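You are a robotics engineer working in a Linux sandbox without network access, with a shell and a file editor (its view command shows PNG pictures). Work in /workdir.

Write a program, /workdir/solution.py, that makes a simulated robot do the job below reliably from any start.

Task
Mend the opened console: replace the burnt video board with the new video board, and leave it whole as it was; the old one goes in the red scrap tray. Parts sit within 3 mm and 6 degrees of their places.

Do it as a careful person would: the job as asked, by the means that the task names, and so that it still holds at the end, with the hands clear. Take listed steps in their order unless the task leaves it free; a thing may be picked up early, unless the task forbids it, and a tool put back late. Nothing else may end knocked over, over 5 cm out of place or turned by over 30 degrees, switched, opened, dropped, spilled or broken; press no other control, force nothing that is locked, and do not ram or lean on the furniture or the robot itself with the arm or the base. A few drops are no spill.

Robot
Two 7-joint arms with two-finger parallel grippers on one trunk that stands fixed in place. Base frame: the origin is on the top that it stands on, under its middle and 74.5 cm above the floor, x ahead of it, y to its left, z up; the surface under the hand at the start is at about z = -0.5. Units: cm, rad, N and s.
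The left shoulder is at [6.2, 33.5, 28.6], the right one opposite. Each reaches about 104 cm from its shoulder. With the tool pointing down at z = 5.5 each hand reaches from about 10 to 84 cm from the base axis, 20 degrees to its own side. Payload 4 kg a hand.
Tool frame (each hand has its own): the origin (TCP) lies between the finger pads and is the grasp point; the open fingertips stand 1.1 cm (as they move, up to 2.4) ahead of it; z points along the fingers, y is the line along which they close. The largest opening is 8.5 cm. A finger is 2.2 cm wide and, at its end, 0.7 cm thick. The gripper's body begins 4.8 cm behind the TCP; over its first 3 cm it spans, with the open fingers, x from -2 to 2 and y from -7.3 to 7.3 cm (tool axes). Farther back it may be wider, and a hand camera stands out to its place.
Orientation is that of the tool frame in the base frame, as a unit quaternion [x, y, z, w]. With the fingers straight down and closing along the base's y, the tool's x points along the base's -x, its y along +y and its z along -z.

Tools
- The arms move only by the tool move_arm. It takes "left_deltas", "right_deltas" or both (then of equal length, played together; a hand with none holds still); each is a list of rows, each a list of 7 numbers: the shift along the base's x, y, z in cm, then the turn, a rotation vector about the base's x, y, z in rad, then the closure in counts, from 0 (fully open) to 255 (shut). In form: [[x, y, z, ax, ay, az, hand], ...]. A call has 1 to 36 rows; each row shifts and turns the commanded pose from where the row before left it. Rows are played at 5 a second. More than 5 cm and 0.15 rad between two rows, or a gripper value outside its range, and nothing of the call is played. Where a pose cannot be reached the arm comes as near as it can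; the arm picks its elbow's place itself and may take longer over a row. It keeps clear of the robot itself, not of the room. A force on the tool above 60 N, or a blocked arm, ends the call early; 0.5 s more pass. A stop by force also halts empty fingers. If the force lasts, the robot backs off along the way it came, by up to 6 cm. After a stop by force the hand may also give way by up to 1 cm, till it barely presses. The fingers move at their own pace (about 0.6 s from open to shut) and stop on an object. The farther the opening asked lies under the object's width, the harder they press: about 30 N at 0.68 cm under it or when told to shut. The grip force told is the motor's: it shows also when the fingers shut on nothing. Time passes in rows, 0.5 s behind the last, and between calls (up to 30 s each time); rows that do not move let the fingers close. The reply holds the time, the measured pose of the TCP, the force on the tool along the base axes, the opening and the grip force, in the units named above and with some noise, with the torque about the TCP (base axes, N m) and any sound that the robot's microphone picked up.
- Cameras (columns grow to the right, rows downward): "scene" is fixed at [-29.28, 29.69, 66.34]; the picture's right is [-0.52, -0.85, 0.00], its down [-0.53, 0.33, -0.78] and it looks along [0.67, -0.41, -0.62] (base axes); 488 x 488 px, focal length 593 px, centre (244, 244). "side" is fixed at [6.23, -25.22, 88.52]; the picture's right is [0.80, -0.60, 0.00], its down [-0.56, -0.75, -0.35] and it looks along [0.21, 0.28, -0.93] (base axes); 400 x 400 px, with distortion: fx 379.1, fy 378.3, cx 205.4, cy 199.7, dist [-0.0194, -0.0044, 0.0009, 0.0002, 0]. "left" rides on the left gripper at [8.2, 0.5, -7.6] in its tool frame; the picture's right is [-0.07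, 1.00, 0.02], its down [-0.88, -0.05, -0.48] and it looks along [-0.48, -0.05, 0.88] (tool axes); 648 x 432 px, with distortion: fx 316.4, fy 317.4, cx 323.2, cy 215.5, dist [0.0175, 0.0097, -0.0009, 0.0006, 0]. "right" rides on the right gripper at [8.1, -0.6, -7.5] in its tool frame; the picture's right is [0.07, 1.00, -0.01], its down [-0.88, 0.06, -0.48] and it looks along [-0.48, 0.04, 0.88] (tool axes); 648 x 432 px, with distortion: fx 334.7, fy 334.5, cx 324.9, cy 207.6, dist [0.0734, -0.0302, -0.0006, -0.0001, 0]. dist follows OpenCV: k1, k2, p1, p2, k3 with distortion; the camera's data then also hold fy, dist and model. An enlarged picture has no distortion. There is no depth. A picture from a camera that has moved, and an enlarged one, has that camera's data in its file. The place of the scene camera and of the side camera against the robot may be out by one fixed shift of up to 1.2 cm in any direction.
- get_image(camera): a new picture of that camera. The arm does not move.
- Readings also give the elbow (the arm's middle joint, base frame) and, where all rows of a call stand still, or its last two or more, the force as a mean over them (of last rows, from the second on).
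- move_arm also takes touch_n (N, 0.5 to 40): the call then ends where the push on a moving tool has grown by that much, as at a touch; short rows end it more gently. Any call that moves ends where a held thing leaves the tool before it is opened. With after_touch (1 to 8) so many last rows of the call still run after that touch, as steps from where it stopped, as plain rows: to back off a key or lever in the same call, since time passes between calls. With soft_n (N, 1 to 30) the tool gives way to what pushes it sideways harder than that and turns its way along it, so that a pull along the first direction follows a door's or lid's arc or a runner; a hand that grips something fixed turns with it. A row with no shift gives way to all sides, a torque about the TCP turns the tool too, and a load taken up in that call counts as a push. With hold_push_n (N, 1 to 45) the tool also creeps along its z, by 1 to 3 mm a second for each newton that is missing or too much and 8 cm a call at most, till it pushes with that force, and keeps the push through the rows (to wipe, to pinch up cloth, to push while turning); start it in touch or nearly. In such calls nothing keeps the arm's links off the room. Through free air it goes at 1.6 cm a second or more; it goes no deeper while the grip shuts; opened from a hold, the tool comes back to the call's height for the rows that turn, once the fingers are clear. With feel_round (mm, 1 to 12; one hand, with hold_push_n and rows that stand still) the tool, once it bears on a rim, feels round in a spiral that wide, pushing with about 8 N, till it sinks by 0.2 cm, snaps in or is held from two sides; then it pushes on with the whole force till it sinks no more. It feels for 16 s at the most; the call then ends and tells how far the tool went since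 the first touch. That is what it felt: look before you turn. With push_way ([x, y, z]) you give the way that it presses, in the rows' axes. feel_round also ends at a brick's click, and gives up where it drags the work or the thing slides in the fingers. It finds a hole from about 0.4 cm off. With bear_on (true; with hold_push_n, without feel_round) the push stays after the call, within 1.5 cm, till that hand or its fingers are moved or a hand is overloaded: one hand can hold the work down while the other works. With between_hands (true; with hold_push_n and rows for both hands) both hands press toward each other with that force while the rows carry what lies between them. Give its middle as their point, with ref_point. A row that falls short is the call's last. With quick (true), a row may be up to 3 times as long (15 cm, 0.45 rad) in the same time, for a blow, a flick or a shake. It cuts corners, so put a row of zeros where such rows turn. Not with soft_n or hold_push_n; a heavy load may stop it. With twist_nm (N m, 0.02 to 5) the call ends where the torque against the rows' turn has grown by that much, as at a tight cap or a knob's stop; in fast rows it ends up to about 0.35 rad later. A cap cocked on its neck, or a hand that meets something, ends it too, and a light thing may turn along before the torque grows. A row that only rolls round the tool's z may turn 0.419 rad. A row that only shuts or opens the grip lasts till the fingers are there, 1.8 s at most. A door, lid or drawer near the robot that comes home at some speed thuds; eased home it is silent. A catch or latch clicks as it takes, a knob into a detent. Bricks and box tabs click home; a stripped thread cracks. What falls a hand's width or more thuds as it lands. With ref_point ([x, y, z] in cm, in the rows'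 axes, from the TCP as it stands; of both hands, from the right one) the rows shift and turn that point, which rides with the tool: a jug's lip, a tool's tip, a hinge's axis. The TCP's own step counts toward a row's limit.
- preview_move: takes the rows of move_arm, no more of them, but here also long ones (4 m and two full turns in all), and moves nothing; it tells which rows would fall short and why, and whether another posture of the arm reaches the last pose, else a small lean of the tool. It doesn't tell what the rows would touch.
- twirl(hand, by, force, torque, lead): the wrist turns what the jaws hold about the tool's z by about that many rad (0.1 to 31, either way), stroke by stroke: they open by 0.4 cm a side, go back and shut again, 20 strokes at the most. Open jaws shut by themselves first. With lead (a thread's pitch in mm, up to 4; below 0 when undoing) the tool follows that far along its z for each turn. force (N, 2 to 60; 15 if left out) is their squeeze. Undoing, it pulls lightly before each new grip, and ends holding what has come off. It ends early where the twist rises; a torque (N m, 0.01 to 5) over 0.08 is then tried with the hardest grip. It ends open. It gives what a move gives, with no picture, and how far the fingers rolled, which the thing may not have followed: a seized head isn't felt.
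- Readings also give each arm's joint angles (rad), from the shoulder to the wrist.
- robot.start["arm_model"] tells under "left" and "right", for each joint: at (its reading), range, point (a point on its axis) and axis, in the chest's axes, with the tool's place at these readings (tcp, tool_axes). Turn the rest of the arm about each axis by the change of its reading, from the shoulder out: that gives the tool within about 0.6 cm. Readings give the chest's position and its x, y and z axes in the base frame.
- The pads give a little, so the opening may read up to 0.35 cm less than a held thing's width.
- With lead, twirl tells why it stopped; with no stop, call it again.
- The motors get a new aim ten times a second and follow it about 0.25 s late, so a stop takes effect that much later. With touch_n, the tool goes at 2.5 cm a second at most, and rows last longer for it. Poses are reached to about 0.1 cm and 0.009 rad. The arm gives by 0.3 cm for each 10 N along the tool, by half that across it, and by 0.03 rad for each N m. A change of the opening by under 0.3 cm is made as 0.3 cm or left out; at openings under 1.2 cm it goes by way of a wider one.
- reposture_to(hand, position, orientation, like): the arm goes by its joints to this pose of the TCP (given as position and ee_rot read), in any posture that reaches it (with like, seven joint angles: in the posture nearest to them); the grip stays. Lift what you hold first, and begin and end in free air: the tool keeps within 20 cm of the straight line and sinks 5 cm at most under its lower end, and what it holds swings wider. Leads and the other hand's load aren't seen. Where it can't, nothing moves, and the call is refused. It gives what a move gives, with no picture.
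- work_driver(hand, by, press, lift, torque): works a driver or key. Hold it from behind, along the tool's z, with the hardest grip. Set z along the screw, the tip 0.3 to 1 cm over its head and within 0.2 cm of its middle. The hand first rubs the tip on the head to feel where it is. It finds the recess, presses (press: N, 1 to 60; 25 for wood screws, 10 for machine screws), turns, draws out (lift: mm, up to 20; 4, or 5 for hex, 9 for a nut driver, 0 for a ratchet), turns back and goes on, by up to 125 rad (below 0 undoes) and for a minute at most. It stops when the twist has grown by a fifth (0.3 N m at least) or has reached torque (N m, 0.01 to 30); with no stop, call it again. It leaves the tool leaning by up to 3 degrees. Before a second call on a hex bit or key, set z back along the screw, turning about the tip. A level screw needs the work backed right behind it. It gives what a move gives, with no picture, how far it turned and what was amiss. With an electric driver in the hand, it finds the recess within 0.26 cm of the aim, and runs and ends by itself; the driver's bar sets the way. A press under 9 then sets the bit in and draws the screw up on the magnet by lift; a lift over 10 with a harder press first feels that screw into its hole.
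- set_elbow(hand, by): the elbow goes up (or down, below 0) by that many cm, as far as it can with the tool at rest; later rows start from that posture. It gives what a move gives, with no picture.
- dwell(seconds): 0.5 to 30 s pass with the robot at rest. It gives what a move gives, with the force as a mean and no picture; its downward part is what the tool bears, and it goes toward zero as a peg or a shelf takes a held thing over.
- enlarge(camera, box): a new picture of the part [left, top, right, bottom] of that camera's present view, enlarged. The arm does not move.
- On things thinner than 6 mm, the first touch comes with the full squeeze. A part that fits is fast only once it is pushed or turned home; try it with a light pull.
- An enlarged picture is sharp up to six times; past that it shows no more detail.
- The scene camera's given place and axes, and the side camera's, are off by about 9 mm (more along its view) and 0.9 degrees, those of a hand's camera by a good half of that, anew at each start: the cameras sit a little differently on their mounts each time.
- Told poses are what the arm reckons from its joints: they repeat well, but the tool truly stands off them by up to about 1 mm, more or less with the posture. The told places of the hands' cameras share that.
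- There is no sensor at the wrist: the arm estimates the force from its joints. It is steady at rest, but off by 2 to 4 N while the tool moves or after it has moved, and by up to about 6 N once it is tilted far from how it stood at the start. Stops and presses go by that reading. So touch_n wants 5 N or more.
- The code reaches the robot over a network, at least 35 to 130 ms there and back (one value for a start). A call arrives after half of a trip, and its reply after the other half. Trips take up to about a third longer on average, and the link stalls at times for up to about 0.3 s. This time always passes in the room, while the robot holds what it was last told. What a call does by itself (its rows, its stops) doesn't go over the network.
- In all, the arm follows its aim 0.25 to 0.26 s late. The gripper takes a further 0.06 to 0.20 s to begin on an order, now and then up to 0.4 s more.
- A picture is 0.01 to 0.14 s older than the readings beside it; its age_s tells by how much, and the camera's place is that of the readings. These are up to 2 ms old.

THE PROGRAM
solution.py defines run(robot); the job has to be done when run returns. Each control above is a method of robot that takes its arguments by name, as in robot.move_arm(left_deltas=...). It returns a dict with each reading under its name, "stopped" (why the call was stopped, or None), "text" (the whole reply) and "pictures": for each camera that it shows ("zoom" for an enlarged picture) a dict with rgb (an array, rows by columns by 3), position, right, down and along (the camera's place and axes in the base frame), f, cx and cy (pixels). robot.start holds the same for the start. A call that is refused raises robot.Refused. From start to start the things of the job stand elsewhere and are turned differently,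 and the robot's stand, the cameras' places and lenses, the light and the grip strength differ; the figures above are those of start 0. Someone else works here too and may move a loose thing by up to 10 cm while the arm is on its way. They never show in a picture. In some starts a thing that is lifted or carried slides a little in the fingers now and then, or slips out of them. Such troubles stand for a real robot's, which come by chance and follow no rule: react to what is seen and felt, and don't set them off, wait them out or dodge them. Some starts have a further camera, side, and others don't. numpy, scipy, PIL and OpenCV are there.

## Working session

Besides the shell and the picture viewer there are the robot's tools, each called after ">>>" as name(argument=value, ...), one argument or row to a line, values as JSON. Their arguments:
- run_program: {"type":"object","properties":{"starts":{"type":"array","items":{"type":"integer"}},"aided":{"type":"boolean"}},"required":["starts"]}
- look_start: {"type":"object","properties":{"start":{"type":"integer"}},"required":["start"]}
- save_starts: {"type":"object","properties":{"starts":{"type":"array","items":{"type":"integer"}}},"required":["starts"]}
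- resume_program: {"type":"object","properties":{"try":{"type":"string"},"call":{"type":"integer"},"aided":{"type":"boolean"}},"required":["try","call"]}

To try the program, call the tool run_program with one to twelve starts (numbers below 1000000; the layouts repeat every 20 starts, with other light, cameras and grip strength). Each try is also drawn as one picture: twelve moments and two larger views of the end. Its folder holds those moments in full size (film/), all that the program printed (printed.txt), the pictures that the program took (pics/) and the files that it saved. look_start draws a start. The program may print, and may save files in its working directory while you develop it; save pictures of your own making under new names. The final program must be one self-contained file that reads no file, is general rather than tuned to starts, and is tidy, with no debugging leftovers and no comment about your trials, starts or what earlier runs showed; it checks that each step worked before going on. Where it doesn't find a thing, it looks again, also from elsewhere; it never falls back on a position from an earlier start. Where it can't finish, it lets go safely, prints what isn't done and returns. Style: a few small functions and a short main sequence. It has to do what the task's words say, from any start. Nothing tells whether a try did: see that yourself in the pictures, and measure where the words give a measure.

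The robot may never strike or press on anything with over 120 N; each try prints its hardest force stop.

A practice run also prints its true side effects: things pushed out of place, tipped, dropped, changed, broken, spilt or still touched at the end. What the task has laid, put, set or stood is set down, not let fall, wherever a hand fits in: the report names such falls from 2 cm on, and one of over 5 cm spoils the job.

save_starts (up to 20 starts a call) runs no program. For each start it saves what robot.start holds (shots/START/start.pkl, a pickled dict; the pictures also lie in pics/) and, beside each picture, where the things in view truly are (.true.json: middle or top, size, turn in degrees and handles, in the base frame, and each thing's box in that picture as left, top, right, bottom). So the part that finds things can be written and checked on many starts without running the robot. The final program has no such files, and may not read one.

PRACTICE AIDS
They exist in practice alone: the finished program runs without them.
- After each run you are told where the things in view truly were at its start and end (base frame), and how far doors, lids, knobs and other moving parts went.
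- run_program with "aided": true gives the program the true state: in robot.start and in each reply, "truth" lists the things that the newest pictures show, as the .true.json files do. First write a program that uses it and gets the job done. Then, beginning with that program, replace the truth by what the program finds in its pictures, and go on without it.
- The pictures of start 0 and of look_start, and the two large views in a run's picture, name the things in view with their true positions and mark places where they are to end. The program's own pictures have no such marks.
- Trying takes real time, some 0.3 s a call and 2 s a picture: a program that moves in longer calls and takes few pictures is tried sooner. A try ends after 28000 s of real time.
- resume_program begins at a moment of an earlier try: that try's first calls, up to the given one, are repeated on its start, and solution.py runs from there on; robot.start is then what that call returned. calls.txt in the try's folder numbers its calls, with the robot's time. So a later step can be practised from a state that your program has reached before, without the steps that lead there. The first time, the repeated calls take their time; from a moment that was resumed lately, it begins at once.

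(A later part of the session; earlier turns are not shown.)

```bash
cd /workdir; cat src/a_geometry.py src/b_vision.py
```

```text
"""Replace the burnt video board of an opened console.

Lengths are in cm, poses are 4 x 4 matrices in the base frame. A part's frame lies in the middle
of its underside, with x along its length and the video port or window toward -y. The console's
frame is that of the seated shield can.
"""
from contextlib import contextmanager, suppress
from itertools import product

import cv2
import numpy as np
from numpy.linalg import inv, norm
from scipy.optimize import least_squares
from scipy.spatial import ConvexHull, cKDTree
from scipy.spatial.transform import Rotation

UP = np.array([0.0, 0.0, 1.0])


class Trouble(Exception):
    """A step did not work out."""


class NotFound(Trouble):
    """A thing, or a way to it, is not where it was looked for."""


# ---------------------------------------------------------------- poses

def frame(position=(0, 0, 0), rotvec=(0, 0, 0)):
    pose = np.eye(4)
    pose[:3, :3] = cv2.Rodrigues(np.array(rotvec, float))[0]
    pose[:3, 3] = position
    return pose


def shift(x=0.0, y=0.0, z=0.0):
    return frame((x, y, z))


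def turn(x=0.0, y=0.0, z=0.0):
    return frame(rotvec=(x, y, z))


def place(pose, points):
    return np.asarray(points, float) @ pose[:3, :3].T + pose[:3, 3]


def unit(vectors):
    return vectors / (norm(vectors, axis=-1, keepdims=True) + 1e-12)


def heading(pose):
    return np.arctan2(pose[1, 0], pose[0, 0])


def level(position, yaw):
    return frame(position, (0, 0, yaw))


def raised(pose, height):
    """The pose, lifted to that height if it is lower."""
    return shift(z=max(0.0, height - pose[2, 3])) @ pose


def tilt(pose):
    return np.arccos(np.clip(pose[2, 2], -1, 1))


def difference(start, end):
    """Shift and rotation vector that lead from one pose to another."""
    rotation = Rotation.from_matrix(end[:3, :3] @ start[:3, :3].T)
    return end[:3, 3] - start[:3, 3], rotation.as_rotvec()


def close(one, other, cm, rad):
    way, rotvec = difference(one, other)
    return norm(way) <= cm and norm(rotvec) <= rad


def circle(count):
    return np.linspace(-np.pi, np.pi, count, endpoint=False)


def square_grid(pose, cells, cell):
    """Points of the pose's x-y plane, so many cells to each side of its origin."""
    x, y = np.meshgrid(*[np.arange(-cells, cells + 1) * cell] * 2)
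    return place(pose, np.stack([x, y, 0 * x], -1))


# ---------------------------------------------------------------- shapes

class Shape:
    """A thing made of boxes (colour, x range, y range, z range, edge radius) and level circles.

    A box whose radius is None is only a patch of colour.
    """

    def __init__(self, boxes, circles=(), scale=1.0):
        self.boxes, self.circles, self.scale = boxes, circles, scale
        self.colours = [box[0] for box in boxes]
        self.low, self.high = scale * np.array([box[1:4] for box in boxes]).transpose(2, 0, 1)
        self.middle = (self.low.min(0) + self.high.max(0)) / 2
        self.radius = norm(self.high.max(0) - self.middle)
        self.corners = np.array([corner for low, high in zip(self.low, self.high)
                                 for corner in product(*zip(low, high))])

    def scaled(self, scale):
        return Shape(self.boxes, self.circles, scale)

    def resting(self, attitude, spot):
        """The pose in which the thing, so turned, lies on a level top with its middle over spot."""
        rotation = attitude[:3, :3]
        pose = attitude.copy()
        pose[:3, 3] = spot - rotation @ self.middle
        pose[2, 3] = spot[2] - (self.corners @ rotation[2]).min()
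        return pose

    def covers(self, pose, points, rim=0.0):
        """Which of the boxes lie under or over each point, give or take a rim."""
        points = place(inv(pose), points)[..., None, :2]
        return np.maximum(self.low[:, :2] - points, points - self.high[:, :2]).max(-1) < rim

    def distance(self, pose, points):
        points = place(inv(pose), points)[..., None, :]
        return norm(points - np.clip(points, self.low, self.high), axis=-1).min(-1)

    def first_hit(self, pose, eye, points):
        """For rays from the eye to the points: the box met first (-1: none), and at what share."""
        back = inv(pose)
        start = place(back, eye)
        rate = (1 / (place(back, points) - start + 1e-9)).T
        first, index = np.full(rate.shape[1:], np.inf), np.full(rate.shape[1:], -1)
        for number, (low, high) in enumerate(zip(self.low - start, self.high - start)):
            slabs = [(r * a, r * b) for r, a, b in zip(rate, low, high)]
            enter = np.maximum.reduce([np.minimum(*slab) for slab in slabs])
            leave = np.minimum.reduce([np.maximum(*slab) for slab in slabs])
            met = (enter < leave) & (leave > 0) & (enter < first)
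            first[met], index[met] = enter[met], number
        return index.T, first.T

    def edges(self, eye, spacing=0.09):
        """Points and tangents of the edges that face an eye, all in the thing's own frame."""
        points, tangents = [], []
        for box, low, high in zip(self.boxes, self.low, self.high):
            if box[4] is None:
                continue
            radius = box[4] * self.scale
            ends = np.array([low + radius, high - radius])
            for axis, i, j in product(range(3), (0, 1), (0, 1)):
                a, b = (axis + 1) % 3, (axis + 2) % 3
                outward = np.zeros(3)
                outward[[a, b]] = 2 * i - 1, 2 * j - 1
                along = np.arange(ends[0, axis] + spacing, ends[1, axis] - spacing / 2, spacing)
                line = np.zeros((len(along), 3))
                line[:, axis], line[:, a], line[:, b] = along, ends[i, a], ends[j, b]
                seen = [(eye[a] - ends[i, a]) * outward[a], (eye[b] - ends[j, b]) * outward[b]]
                if max(seen) > 0:
                    side = unit(np.cross(np.eye(3)[axis], eye - line))
                    side = unit(outward) if min(seen) > 0 else side * np.sign(side @ outward)[:, None]
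                    points.append(line + radius * side)
                    tangents.append(np.tile(np.eye(3)[axis], (len(line), 1)))
        ring = np.c_[np.cos(circle(28)), np.sin(circle(28)), np.zeros(28)]
        for *middle, radius in self.scale * np.reshape(self.circles, (-1, 4)):
            points.append(middle + radius * ring)
            tangents.append(np.cross(UP, ring))
        return np.concatenate(points), np.concatenate(tangents)


def video_board(card_colour, block_colour, *patches):
    return Shape([(card_colour, (-2.2, 2.2), (-1.5, 1.5), (0, 0.16), 0),
                  (block_colour, (-1.6, 1.6), (-0.21, 1.2), (0.15, 1.34), 0.08),
                  ("grey", (-0.82, 0.82), (-1.5, -0.54), (0.16, 0.85), 0), *patches],
                 circles=[(-1.7, -0.8, 0.16, 0.21), (1.7, -0.8, 0.16, 0.21)])


NEW_BOARD = video_board("glossy blue", "cream")
BURNT_BOARD = video_board("charred", "grey", ("blotched", (-1.4, 1.4), (-0.1, 1.1), (1.3, 1.341), None))
CAN = Shape([("grey", (-2.7, 2.7), (-2.1, 2.1), (0, 2.1), 0.08)])
CAN_VENTS = np.array([(0.6 * i, 0.6 * j, 2.1) for j in range(-2, 3) for i in range(-3, 4)])
SOCKET = Shape([("grey", (-2, 2), (-1.3, 1.3), (0, 0.28), 0.03),
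                ("grey", (-1.34, 1.34), (0.21, 0.82), (0.28, 0.285), 0)],
               circles=[(-1.7, -0.8, 0.98, 0.095), (1.7, -0.8, 0.98, 0.095)])
CONSOLE = Shape([("green", (-17.1, 7.1), (-2.7, 14.5), (-0.1, 0.0), 0),
                 ("grey", (-17.5, 7.5), (-3.1, 14.9), (-1.7, -0.05), 0),
                 ("grey", (-16.2, -7.0), (-1.8, 8.2), (0, 0.3), 0),
                 ("grey", (-16.3, -5.7), (10.0, 13.8), (0, 2.6), 0),
                 ("yellow", (-13.6, -8.4), (10.6, 13.1), (2.5, 2.65), 0),
                 ("grey", (0.0, 5.0), (7.8, 12.8), (0, 3.2), 0),
                 ("grey", (-2.4, 2.4), (-1.8, 1.8), (0, 1.65), 0)])
TRAY = Shape([("red", (-5.5, 5.5), (-4.5, 4.5), (0, 2.4), 0)])
SOCKET_TOP = 0.3
CASE_DEPTH = 1.7


# ---------------------------------------------------------------- pictures

def ramp(values, zero, one):
    return np.clip((values - zero) / (one - zero), 0, 1)


def roughness(values):
    return cv2.blur(abs(values - cv2.blur(values, (3, 3))), (5, 5))


def likeness(rgb):
    """How much each pixel looks like each named colour, from 0 to 1."""
    red, green, blue = np.log(rgb.astype(np.float32) + 8).transpose(2, 0, 1)
    cool, bluish = green - red, blue - green
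    light = green - np.median(green)
    plain = ramp(abs(cool), 0.25, 0.13)
    colours = {
        "mat": ramp(cool, 0.12, 0.2) * ramp(bluish, -0.26, -0.18) * ramp(bluish, 0.26, 0.18),
        "green": 0.4 * ramp(cool, 0, 0.1) + 0.6 * ramp(cool, 0.1, 0.3) * ramp(bluish, -0.1, -0.25),
        "blue": ramp(bluish - 0.25 * cool, 0.04, 0.2) * ramp(cool, -0.3, -0.15),
        "red": ramp(cool, -0.4, -0.6) * ramp(bluish - 0.5 * cool, -0.05, 0.1),
        "yellow": ramp(bluish, -0.65, -0.9) * ramp(abs(cool + 0.1), 0.35, 0.25),
        "brown": ramp(cool, -0.08, -0.2) * ramp(bluish - 0.5 * cool, 0.05, -0.05),
        "grey": plain * ramp(abs(bluish + 0.05), 0.35, 0.2),
        "cream": plain * ramp(abs(bluish + 0.2), 0.3, 0.15) * ramp(light, -0.9, -0.4),
        "mottled": ramp(roughness(green), 0.04, 0.08),
    }
    burnt = np.maximum(colours["brown"], 0.7 * colours["grey"])
    colours["glossy blue"] = np.maximum(colours["blue"], 0.4 * colours["cream"])
    colours["charred"] = np.maximum(burnt, 0.7 * colours["blue"])
    colours["blotched"] = burnt * colours["mottled"]
    return colours


class Picture:
    """A picture freed of distortion, with the pose of its camera."""

    def __init__(self, data):
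        self.rgb = np.ascontiguousarray(data["rgb"], np.uint8)
        self.focal = np.array([data["f"], data.get("fy", data["f"])])
        self.centre = np.array([data["cx"], data["cy"]]) - 0.5
        axes = Rotation.from_matrix(np.c_[data["right"], data["down"], data["along"]])
        self.pose = frame(data["position"], axes.as_rotvec())
        self.screens = []
        if data.get("dist") is not None:
            lens = np.r_[np.c_[np.diag(self.focal), self.centre], [UP]]
            self.rgb = cv2.undistort(self.rgb, lens, np.array(data["dist"], float))

    @property
    def eye(self):
        return self.pose[:3, 3]

    def project(self, points):
        seen = place(inv(self.pose), points)
        return seen[..., :2] / np.maximum(seen[..., 2:], 0.01) * self.focal + self.centre

    def pixels_per_cm(self, point):
        return self.focal[0] / max(place(inv(self.pose), point)[2], 1.0)

    def sample(self, pixels, blur=0.6):
        smooth = cv2.GaussianBlur(self.rgb.astype(np.float32), (0, 0), blur)
        return cv2.remap(smooth, pixels.astype(np.float32), None, cv2.INTER_LINEAR,
                         borderMode=cv2.BORDER_REPLICATE)

    def shows(self, points):
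        """Which points lie within the picture and not behind the fingers or their load."""
        pixels = self.project(points)
        shown = ((pixels > 3) & (pixels < np.array(self.rgb.shape[1::-1]) - 4)).all(-1)
        for shape, pose in self.screens:
            shown &= shape.first_hit(pose, self.eye, points)[1] > 1
        return shown

    def colours_at(self, grid):
        """Colour likeness at a grid of points, and which of them are in view."""
        cell = norm(grid[0, 1] - grid[0, 0]) * self.pixels_per_cm(grid.mean((0, 1)))
        return likeness(self.sample(self.project(grid), np.clip(cell / 3, 0.5, 3))), self.shows(grid)


# ---------------------------------------------------------------- finding things

class Mat:
    """The job mat as far as it has been seen. The things of the job lie on it."""

    def __init__(self, pictures):
        self.height = 0.0
        self.outline = np.zeros((0, 2))
        for picture in pictures:
            self.extend(picture)

    def extend(self, picture, cell=0.5):
        grid = square_grid(shift(40, 0, self.height), 130, cell)
        colours, shown = picture.colours_at(grid)
        mask = ((colours["mat"] > 0.5) & shown).astype(np.uint8)
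        count, labels = cv2.connectedComponents(cv2.morphologyEx(mask, cv2.MORPH_OPEN, np.ones((5, 5))))
        for patch in (grid[labels == label, :2] for label in range(1, count)):
            joined = self.holds(patch).sum() * cell ** 2 > 20
            if joined or (not picture.screens and len(patch) * cell ** 2 > 200):
                points = np.concatenate([self.outline, patch])
                self.outline = points[ConvexHull(points).vertices]

    def holds(self, points):
        if not len(self.outline):
            return np.zeros(points.shape[:-1], bool)
        sides = ConvexHull(self.outline).equations
        return (points[..., :2] @ sides[:, :2].T + sides[:, 2]).max(-1) < 0

    @property
    def middle(self):
        return np.r_[(self.outline.min(0) + self.outline.max(0)) / 2, self.height]

    def spots(self, spacing):
        grid = square_grid(frame(self.middle), int(45 / spacing), spacing)
        return grid[self.holds(grid)]


def match_colours(shape, picture, spot, reach, attitudes, allowed=None):
    """Slide the thing, in each attitude, round a spot: (score, pose) pairs, the best first."""
    cells = 24
    cell = 1.1 * shape.radius / cells
    slide = int(reach / cell) + 1
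    grid = square_grid(frame(spot + UP * (shape.middle[2] - shape.low[:, 2].min())),
                       cells + slide, cell)
    colours, shown = picture.colours_at(grid)
    if allowed:
        shown &= allowed(grid)
    votes = {name: ((2 * colours[name] - 0.8) * shown).astype(np.float32) for name in shape.colours}
    footprint = np.prod(np.ptp(shape.corners, axis=0)[:2]) / cell ** 2
    found = []
    for attitude in attitudes:
        pose = shape.resting(attitude, spot)
        boxes = shape.first_hit(pose, picture.eye, grid[slide:-slide, slide:-slide])[0]
        names = np.array(shape.colours + [""])[boxes]
        scores = sum(cv2.matchTemplate(vote, (names == name).astype(np.float32), cv2.TM_CCORR)
                     for name, vote in votes.items())
        _, best, _, (column, row) = cv2.minMaxLoc(scores)
        found.append((best / footprint, shift((column - slide) * cell, (row - slide) * cell) @ pose))
    return sorted(found, key=lambda pair: -pair[0])


def nearest_edges(shape, picture, pose, reach):
    """Visible edge points of the thing, their normals in the picture and the edges found there."""
    points, tangents = shape.edges(place(inv(pose), picture.eye))
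    world = place(pose, points)
    seen = picture.shows(world) & (shape.first_hit(pose, picture.eye, world)[1] > 0.985)
    points, tangents = points[seen], tangents[seen]
    if len(points) < 30:
        raise NotFound("too little of the part is in view")
    pixels = picture.project(world[seen])
    along = unit(picture.project(place(pose, points + 0.01 * tangents)) - pixels)
    normals = along[:, ::-1] * (1, -1)
    density = picture.pixels_per_cm(pose[:3, 3])
    steps = np.arange(-int(reach * density) - 3, int(reach * density) + 4)
    across = pixels[:, None] + steps[:, None] * normals[:, None]
    strips = np.concatenate([across + k * 0.02 * density * along[:, None] for k in (-1, 0, 1)])
    profile = np.log(picture.sample(strips, 0.8) + 40).reshape(3, *across.shape[:2], 3).mean(0)
    slope = norm(profile[:, 2:] - profile[:, :-2], axis=2)
    before, here, after = slope[:, :-2], slope[:, 1:-1], slope[:, 2:]
    steps = steps[2:-2]
    merit = np.sqrt(here) * np.exp(-(steps / (reach * density)) ** 2)
    best = np.arange(len(points)), (merit * (here >= before) * (here >= after)).argmax(1)
    bend = np.maximum(2 * here[best] - before[best] - after[best], 1e-6)
    offsets = steps[best[1]] + np.clip((after[best] - before[best]) / bend / 2, -1, 1)
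    return points, normals / density, pixels + offsets[:, None] * normals, here[best] > 0.07


def fit_edges(shape, picture, guess, reach, free_axes):
    """Fit the thing's edges to the picture: (share of the edges that agree, pose).

    The guess may be off by reach and turned about its free axes, such as "xz".
    """
    play = np.array([1, 1, 1] + [0.3 if axis in free_axes else 0.002 for axis in "xyz"])
    change = np.zeros(6)

    def posed(values):
        return guess @ frame(values[:3], values[3:])

    for span in np.geomspace(reach, 0.05, 7):
        points, normals, targets, clear = nearest_edges(shape, picture, posed(change), span)

        def gaps(values):
            return ((picture.project(place(posed(values), points)) - targets) * normals).sum(1)

        slopes = np.array([gaps(change + 1e-4 * step) - gaps(change) for step in np.eye(6)]).T / 1e-4
        stiffness = np.diag((2 * span / play) ** 2)
        for _ in range(4):
            gap = gaps(change)
            weighted = slopes.T * clear / (1 + (3 * gap / span) ** 2)
            change -= np.linalg.solve(weighted @ slopes + stiffness,
                                      weighted @ gap + stiffness @ change)
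    return np.mean(clear & (abs(gaps(change)) < 0.025)), posed(change)


def dark_spots(picture, size):
    """Middles of the round dark spots that are about that many pixels wide."""
    grey = cv2.GaussianBlur(picture.rgb.mean(2).astype(np.float32), (0, 0), max(0.6, size / 10))
    window = np.ones((int(size * 1.5) | 1,) * 2, np.uint8)
    ground = cv2.morphologyEx(grey, cv2.MORPH_CLOSE, window)
    dark = (ground - grey) / (ground + 8)
    mask = (dark > 0.12) & (dark > 0.5 * cv2.dilate(dark, window))
    _, _, stats, middles = cv2.connectedComponentsWithStats(mask.astype(np.uint8))
    wide, tall, area = stats[:, 2:].T
    return middles[(area > 0.2 * size ** 2) & (area > 0.5 * wide * tall)
                   & (np.maximum(wide, tall) < 1.8 * size)]


def find_vents(picture, near):
    """The grid of vents on the can's top: (points of CAN_VENTS, their pixels), or None."""
    spots = dark_spots(picture, 0.2 * picture.pixels_per_cm(near))
    if len(spots) < 32:
        return None
    tree, grid = cKDTree(spots), np.round(CAN_VENTS[:, :2] / 0.6)
    for middle, neighbours in zip(spots, tree.query(spots, 5)[1]):
        for a, b in product(spots[neighbours[1:]] - middle, repeat=2):
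            if a[1] * b[0] - a[0] * b[1] < 0.7 * norm(a) * norm(b):
                continue
            expected = middle + grid @ (a, b)
            for ring, needed in ((1, 8), (2, 21), (3, 32)):
                gaps, index = tree.query(expected)
                used = (gaps < 0.25 * min(norm(a), norm(b))) & (abs(grid).max(1) <= ring)
                if used.sum() < needed:
                    break
                warp = cv2.findHomography(grid[used], spots[index[used]])[0]
                expected = cv2.perspectiveTransform(grid[None], warp)[0]
            else:
                return CAN_VENTS[used], spots[index[used]]
    return None


def vents_like(picture, guess):
    """The vents, numbered the way round that is nearest to the guessed pose of the can."""
    found = find_vents(picture, place(guess, CAN_VENTS.mean(0)))
    if found is None:
        raise NotFound("the shield can is not where it was expected")
    points, pixels = found
    expected = picture.project(place(guess, points))
    if ((expected - expected.mean(0)) * pixels).sum() < 0:
        points = points * (-1, -1, 1)
    return points, pixels


def fit_vents(picture, guess, scale):
    """The pose of the can from one picture."""
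    points, pixels = vents_like(picture, guess)
    fit = least_squares(lambda v: (picture.project(place(guess @ frame(v[:3], v[3:]), points * scale))
                                   - pixels).ravel(), np.zeros(6))
    return guess @ frame(fit.x[:3], fit.x[3:])


def fit_camera(views, guess):
    """From several views of the level can: the camera's error on its mount, can pose and scale."""
    def gaps(v):
        error, can = frame(v[:3], v[3:6]), level(v[6:9], v[9])
        result = [v[:3] / 3, v[3:6] / 0.05]
        for picture, points, pixels in views:
            as_told = picture.pose @ inv(error) @ inv(picture.pose) @ can
            gap = picture.project(place(as_told, points * v[10])) - pixels
            result.append((gap - 0.97 * gap.mean(0)).ravel())  # a whole view shares the arm's error
        return np.concatenate(result)

    fit = least_squares(gaps, np.r_[np.zeros(6), guess[:3, 3], heading(guess), 1.0])
    if np.std(fit.fun) > 0.3 or norm(fit.x[:3]) > 2:
        raise Trouble("the views of the shield can disagree")
    return frame(fit.x[:3], fit.x[3:6]), level(fit.x[6:9], fit.x[9]), fit.x[10]
```

```bash
cd /workdir; cat src/c_things.py src/d_arms.py
```

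```text
# ---------------------------------------------------------------- the things of the job

HEADINGS = [turn(z=angle) for angle in circle(36)]
SWINGS = [turn(x=angle) for angle in (-0.6, -0.3, 0, 0.3, 0.6)]
TILTS = [turn(z=z) @ turn(y=y) @ swing for z in (-0.17, 0, 0.17) for y in (-0.25, 0, 0.25)
         for swing in SWINGS]
DOWN = turn(x=np.pi)
SEARCH = 5.0


def fingertip(opening):
    """How far the fingertips stand ahead of the TCP."""
    return np.sqrt(5.75 ** 2 - (opening / 2 - 0.55) ** 2) - 3.3


class Thing:
    """A thing and the pose in which it was last seen."""
    least_likeness = 0.4

    def __init__(self, name, shape):
        self.name, self.shape, self.pose = name, shape, None

    @property
    def middle(self):
        return place(self.pose, self.shape.middle)

    def spot(self, hand, ground, allowed=None):
        """Find the thing by its colours, near a point of the ground."""
        picture = hand.zoom(self, ground, self.shape.radius + SEARCH)
        score, pose = match_colours(self.shape, picture, ground, SEARCH, HEADINGS, allowed)[0]
        if score < self.least_likeness:
            raise NotFound(f"the {self.name} is not where it was expected")
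        self.pose = pose


class Part(Thing):
    """A thing that sits in the console's seat, so high over the main board."""

    def __init__(self, name, shape, seat_height):
        super().__init__(name, shape)
        self.seat_height = seat_height

    @property
    def top(self):
        """The middle of the uppermost face, in the part's own frame."""
        box = self.shape.high[:, 2].argmax()
        return np.r_[(self.shape.low + self.shape.high)[box, :2] / 2, self.shape.high[box, 2]]

    def seat(self, console):
        return console @ shift(z=self.seat_height * self.shape.scale)

    def guesses(self, picture, held):
        """Starts for the edge fit: first as if little had changed, then by the colours."""
        steady, loose = ("", "x") if held else ("z", "xyz")
        yield self.pose, 0.12, steady
        yield self.pose, 0.3, steady
        yield self.pose, 0.25, loose
        ground = np.r_[self.middle[:2], place(self.pose, self.shape.corners)[:, 2].min()]
        for way_round in [self.pose] if held else [self.pose, self.pose @ turn(z=np.pi)]:
            attitudes = [way_round @ lean for lean in (SWINGS if held else TILTS)]
            for _, pose in match_colours(self.shape, picture, ground, 1.5, attitudes)[:5]:
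                yield pose, 0.25, loose
                yield frame(unit(picture.eye - pose[:3, 3])) @ pose, 0.25, loose

    def measure(self, hand):
        """Bring the pose up to date with a close look. A new tilt has to fit clearly better."""
        picture = hand.zoom(self, self.middle, self.shape.radius + 0.3)
        fits = []
        for guess, reach, free_axes in self.guesses(picture, hand.load is self):
            share, pose = fit_edges(self.shape, picture, guess, reach, free_axes)
            fits.append((share - 0.1 * ("x" in free_axes), pose))
            if fits[-1][0] > 0.75:
                break
        share, pose = max(fits, key=lambda fit: fit[0])
        if share < 0.5:
            raise NotFound(f"the {self.name} is not where it was expected")
        self.pose = pose


class Board(Part):
    """A video board. It is held by the ends of its block."""
    length, grip_point, leeway = 3.2, (0, 0.65, 0.54), 1.0
    least_likeness = 0.2

    def spot(self, hand, ground, allowed=None):
        """The top of the block is mottled on the burnt board and plain on the new one."""
        super().spot(hand, ground, allowed)
        self.measure(hand)
        top = square_grid(self.pose @ frame(self.top), 8, 0.13)[5:-5]
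        colours, _ = hand.zoom(self, self.middle, self.shape.radius).colours_at(top)
        if (colours["mottled"].mean() > 0.5) != ("blotched" in self.shape.colours):
            raise NotFound(f"this is not the {self.name}")


class Can(Part):
    """The shield can. It is held by its ends and told by its vents."""
    length, grip_point, leeway = 5.4, (0, 0, 0.95), 1.4

    def spot(self, hand, ground, allowed=None):
        guess = level(ground, heading(self.pose))
        self.pose = fit_vents(hand.zoom(self, ground + UP, SEARCH + 2), guess, self.shape.scale)

    def measure(self, hand):
        self.pose = fit_vents(hand.zoom(self, self.middle, 3.5), self.pose, self.shape.scale)


def grips(part):
    """The two poses of the tool on a part: camera on the side of the port, and opposite."""
    scale = part.shape.scale
    point = scale * np.array(part.grip_point) + UP * fingertip(scale * part.length)
    return [level(point, yaw) @ DOWN for yaw in (-np.pi / 2, np.pi / 2)]


# ---------------------------------------------------------------- arms

UPPER_ARM, FOREARM, HAND_LENGTH = 42.08, 31.43, 30.95
HAND_BALLS = np.array([(0, 4.3, -6, 2.7), (0, -4.3, -6, 2.7), (0, 0, -9, 4.2), (0, 0, -14, 4.6),
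                       (0, 0, -20, 4.6), (0, 0, -26, 5), (8.7, 0, -8.7, 2.6), (5.5, 2.5, -16.5, 3),
                       (5.5, -2.5, -16.5, 3), (-4.5, 0, -12, 2.5)])
STAND_BALLS = np.array([(0, 0, 6, 9)] + [(6, y, z, 7) for y in (-33, 33) for z in (4, 14, 24)])
AMPLE_ROOM = 4.0
SIDEWAYS_STIFFNESS = 50.0
TOUCH = 6
SHUT = 255


def gap(balls, others):
    """The least distance between two sets of balls (x, y, z, radius)."""
    return (norm(balls[:, None, :3] - others[:, :3], axis=2) - balls[:, 3:] - others[:, 3]).min()


def choose(options, room):
    """The option that leaves the most room."""
    rooms = [room(option) for option in options]
    if max(rooms, default=-np.inf) < -3:
        raise NotFound("there is no safe way to get there")
    return options[np.argmax(rooms)]


class Arm:
    """The geometry of one arm, always with its elbow up."""

    def __init__(self, start, side, mat):
        self.mat = mat
        self.mirror = 1 if side == "left" else -1
        model = start["arm_model"][side]
        self.shoulder = np.array(model["point"][0]) * (1, 1, 0) + start["chest position"]
        self.wrist_limits = np.minimum(np.array(model["range"])[4:, 1], (1.7, np.pi, np.pi))
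        self.walls = None

    def bound_room(self):
        """Free room is a funnel over the mat, as steep as the leaflet, and up to the shoulder."""
        ring = np.c_[np.cos(circle(12)), np.sin(circle(12))]
        foot = np.r_[self.mat.outline, self.mat.outline - 8 * unit(self.mat.middle[:2])]
        top = np.r_[(foot[:, None] + 10 * ring).reshape(-1, 2), self.shoulder[:2] + 10 * ring]
        corners = [np.c_[layer, np.full(len(layer), z)] for layer, z in ((foot, -2), (top, 25), (top, 99))]
        self.walls = ConvexHull(np.concatenate(corners)).equations

    def bearing(self, point):
        return np.arctan2(point[1] - self.shoulder[1], point[0] - self.shoulder[0])

    def stretch(self, pose):
        return norm(place(pose, -HAND_LENGTH * UP) - self.shoulder)

    def posture(self, pose):
        """The joint angles for a pose of the tool, and balls that cover the arm in it."""
        wrist, stretch = place(pose, -HAND_LENGTH * UP), self.stretch(pose)
        bend = np.arccos(np.clip((stretch ** 2 - UPPER_ARM ** 2 - FOREARM ** 2)
                                 / (2 * UPPER_ARM * FOREARM), -1, 1))
        pitch = (np.arccos((wrist - self.shoulder)[2] / stretch)
                 - np.arctan2(FOREARM * np.sin(bend), UPPER_ARM + FOREARM * np.cos(bend)))
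        upper = level(self.shoulder, self.bearing(wrist)) @ turn(y=pitch)
        rest = inv(upper @ turn(y=bend)) @ pose @ turn(z=np.pi)
        angles = np.array([-self.bearing(wrist), pitch, 0, bend, np.arctan2(rest[1, 2], rest[0, 2]),
                           tilt(rest), np.arctan2(rest[2, 1], -rest[2, 0])])
        angles[::2] *= self.mirror
        elbow = place(upper, UPPER_ARM * UP)
        links = np.r_[np.linspace(self.shoulder, elbow, 7)[3:-1], np.linspace(elbow, wrist, 6)]
        return angles, np.r_[np.c_[links, np.full(len(links), 5.0)],
                             np.c_[place(pose, HAND_BALLS[:, :3]), HAND_BALLS[:, 3]]]

    def balls(self, poses):
        return np.concatenate([self.posture(pose)[1] for pose in poses])

    def room(self, poses):
        """How many cm the arm keeps from the walls, the stand and its limits in all these poses."""
        room = AMPLE_ROOM
        for pose in poses:
            angles, balls = self.posture(pose)
            room = min(room, 3 * (self.stretch(pose) - 27), 3 * (71.3 - self.stretch(pose)),
                       15 * (self.wrist_limits - abs(angles[4:])).min() - 5, 20 * angles[5] - 4,
                       gap(balls, STAND_BALLS) + 1,
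                       -(balls[:, :3] @ self.walls[:, :3].T + self.walls[:, 3] + balls[:, 3:]).max())
        return room

    def roll(self, pose):
        return -self.mirror * self.posture(pose)[0][6]

    def over(self, position, roll):
        """The tool pointing down with the wrist so rolled. It leans only where reach demands."""
        for lean in sorted(np.linspace(-0.6, 0.6, 25), key=abs):
            pose = level(position, self.bearing(position)) @ turn(y=lean) @ turn(z=roll) @ DOWN
            if 28.4 < self.stretch(pose) < 70:
                break
        return pose

    def route(self, start, end):
        """Poses along the straight way, with the wrist turning where there is most room."""
        way = end[:3, 3] - start[:3, 3]
        shares = np.linspace(0, 1, int(norm(way) / 10) + 2)
        first, last = np.clip([self.roll(start), self.roll(end)], -2.9, 2.9)
        return max(([self.over(start[:3, 3] + share * way, first + share ** delay * (last - first))
                     for share in shares] for delay in (1, 0.1, 10)), key=self.room)


class Hand(Arm):
    """One arm with its gripper and camera."""

    def __init__(self, robot, side, mat):
        super().__init__(robot.start, side, mat)
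        self.robot, self.side = robot, side
        self.other = None
        self.closure = 0
        self.load, self.grip = None, None
        self.clicked = False
        self.note(robot.start)
        self.camera = Picture(robot.start["pictures"][side])
        self.camera.pose = inv(self.pose) @ self.camera.pose
        self.camera_error = np.eye(4)

    def note(self, reply):
        rotvec = Rotation.from_quat(reply[self.side + "_ee_rot"]).as_rotvec()
        self.note_pose(frame(reply[self.side + "_position"], rotvec))
        self.width = reply[self.side + "_width"]
        self.force = np.array(reply[self.side + "_force"])
        self.clicked |= any(sound in str(reply.get("heard")) for sound in ("snap", "click", "pop"))

    def note_pose(self, pose):
        self.pose = pose
        if self.load:
            self.load.pose = pose @ inv(self.grip)

    def check_load(self):
        part = self.load
        if part and abs(self.width - part.length * part.shape.scale) > 0.5:
            self.load = None
            raise Trouble(f"the {part.name} is not between the fingers")

    def act(self, control, **arguments):
        """Run a control of the robot, take in its readings and tell whether it was stopped."""
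        try:
            reply = control(**arguments)
        except self.robot.Refused as refusal:
            raise Trouble(f"a call was refused: {refusal}") from refusal
        for hand in (self, self.other):
            hand.note(reply)
        for hand in (self, self.other):
            hand.check_load()
        if reply["stopped"] and not {"touch_n", "feel_round"} & set(arguments):
            raise Trouble(f"a move was stopped: {reply['stopped']}")
        return bool(reply["stopped"])

    def move(self, target, step=3.0, rest=1, **options):
        """Go straight to a pose and tell whether a touch ended the move."""
        way, rotvec = difference(self.pose, target)
        count = min(int(max(norm(way) / step, norm(rotvec) / 0.1)) + 1, 36 - rest)
        rows = [[*(np.r_[way, rotvec] / count).tolist(), self.closure]] * count
        rows += [[0] * 6 + [self.closure]] * rest
        return self.act(self.robot.move_arm, **{self.side + "_deltas": rows}, **options)

    def glide(self, target):
        """Go to a nearby pose by the joints, which keeps the elbow up."""
        start, (way, rotvec) = self.pose, difference(self.pose, target)
        count = int(max(norm(way) / 12, tilt(inv(start) @ target) / 0.35)) + 1
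        if close(start, target, 0.2, 0.03):
            return
        for share in np.arange(1, count + 1) / count:
            pose = frame(start[:3, 3] + share * way, share * rotvec) @ frame(-start[:3, 3]) @ start
            self.act(self.robot.reposture_to, hand=self.side, position=pose[:3, 3].tolist(),
                     orientation=Rotation.from_matrix(pose[:3, :3]).as_quat().tolist(),
                     like=self.posture(pose)[0].tolist())

    def strain(self, way):
        """Pull (1) or push (-1) harder and harder until something gives, then ease off."""
        start, slack, asked = self.pose, self.force, np.zeros(3)
        while (not self.clicked and abs(self.force[2]) < 44 and abs(asked[2]) < 3.5
               and abs(self.pose[2, 3] - start[2, 3]) < 0.4):
            step = 0.3 * way * UP + (self.force - slack) * (1, 1, 0) / SIDEWAYS_STIFFNESS
            self.move(frame(step) @ self.pose, step=0.1)
            asked += step
        self.move(frame((self.pose - start)[:3, 3] - asked) @ self.pose, step=0.3)

    def lift(self, height, **options):
        return self.move(shift(z=height) @ self.pose, **options)

    def open(self, width=8.5):
        closure = float(SHUT * (1 - min(width, 8.5) / 8.5))
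        if closure != self.closure:
            self.closure = closure
            self.move(self.pose, rest=3)

    def travel(self, target, height=None, crowded=False):
        """Go up to a height, over to the target and down; the other hand steps aside first."""
        height = max(self.mat.height + 11 if height is None else height, self.pose[2, 3], target[2, 3])
        route = self.route(raised(self.pose, height), raised(target, height)) + [target]
        if not crowded:
            self.other.step_aside(self.balls([self.pose] + route))
        for pose in route:
            self.glide(pose)
        self.move(target)

    def step_aside(self, swept):
        if self.load or gap(self.balls([self.pose]), swept) > 3:
            return
        places = [self.over(spot + height * UP, roll) for spot in self.mat.spots(7)
                  for height in (14, 24) for roll in (-2.2, -1.1, 0, 1.1, 2.2)]
        self.travel(choose(places, lambda pose: (
            min(self.room([pose]), gap(self.balls([pose]), swept) / 2 - 3) - self.effort(pose))),
            crowded=True)

    def effort(self, pose):
        return 0.01 * norm(pose[:3, 3] - self.pose[:3, 3]) + 0.2 * abs(self.roll(pose) - self.roll(self.pose))

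    def viewpoint(self, point, distance, yaw, pitch=0.0):
        """The pose from which the camera looks straight at a point."""
        aim = place(self.camera.pose, distance * UP)
        return level(point, yaw) @ turn(y=-pitch) @ DOWN @ frame(-aim)

    def best_view(self, point, distance):
        views = [self.viewpoint(point, distance, yaw, pitch)
                 for pitch in (0, 0.25, -0.25) for yaw in circle(16)]
        return choose(views, lambda pose: self.room([pose]) - self.effort(pose) - 4 * tilt(pose @ DOWN))

    def picture(self, data, subject=None):
        """A picture of this hand's camera, knowing what the fingers and their load hide."""
        picture = Picture(data)
        self.note_pose(picture.pose @ inv(self.camera.pose))
        picture.pose = picture.pose @ self.camera_error
        half = self.width / 2
        fingers = Shape([("grey", (-1.2, 1.2), sides, (-4, fingertip(self.width) + 0.1), 0)
                         for sides in ((half - 0.05, half + 1), (-half - 1, 0.05 - half))]
                        + [("grey", (-2, 2), (-7.3, 7.3), (-9, -2), 0)])
        picture.screens = [(fingers, self.pose)]
        if self.load and self.load is not subject:
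            picture.screens.append((self.load.shape, self.load.pose))
        return picture

    def look(self):
        return self.picture(self.robot.get_image(camera=self.side)["pictures"][self.side])

    def zoom(self, subject, point, radius):
        """An enlarged picture of what lies within a radius of a point."""
        point = place(inv(self.pose), point)
        size = np.array(self.camera.rgb.shape[1::-1])
        half = size * np.clip(radius * self.camera.pixels_per_cm(point) / size[1], 1 / 12, 1 / 2)
        middle = np.clip(self.camera.project(point), half, size - half)
        box = np.r_[middle - half, middle + half].astype(int).tolist()
        reply = self.robot.enlarge(camera=self.side, box=box)
        return self.picture(reply["pictures"]["zoom"], subject)

    def grasp(self, part, grip):
        self.open(0)
        self.load, self.grip = part, grip
        self.check_load()

    def look_at_load(self):
        """See how the load really sits in the fingers."""
        self.load.measure(self)
        self.grip = inv(self.load.pose) @ self.pose

    def release(self):
        part, self.load = self.load, None
        self.open(self.width + part.leeway)
        self.move(self.pose @ shift(z=-3), step=1.0)
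```

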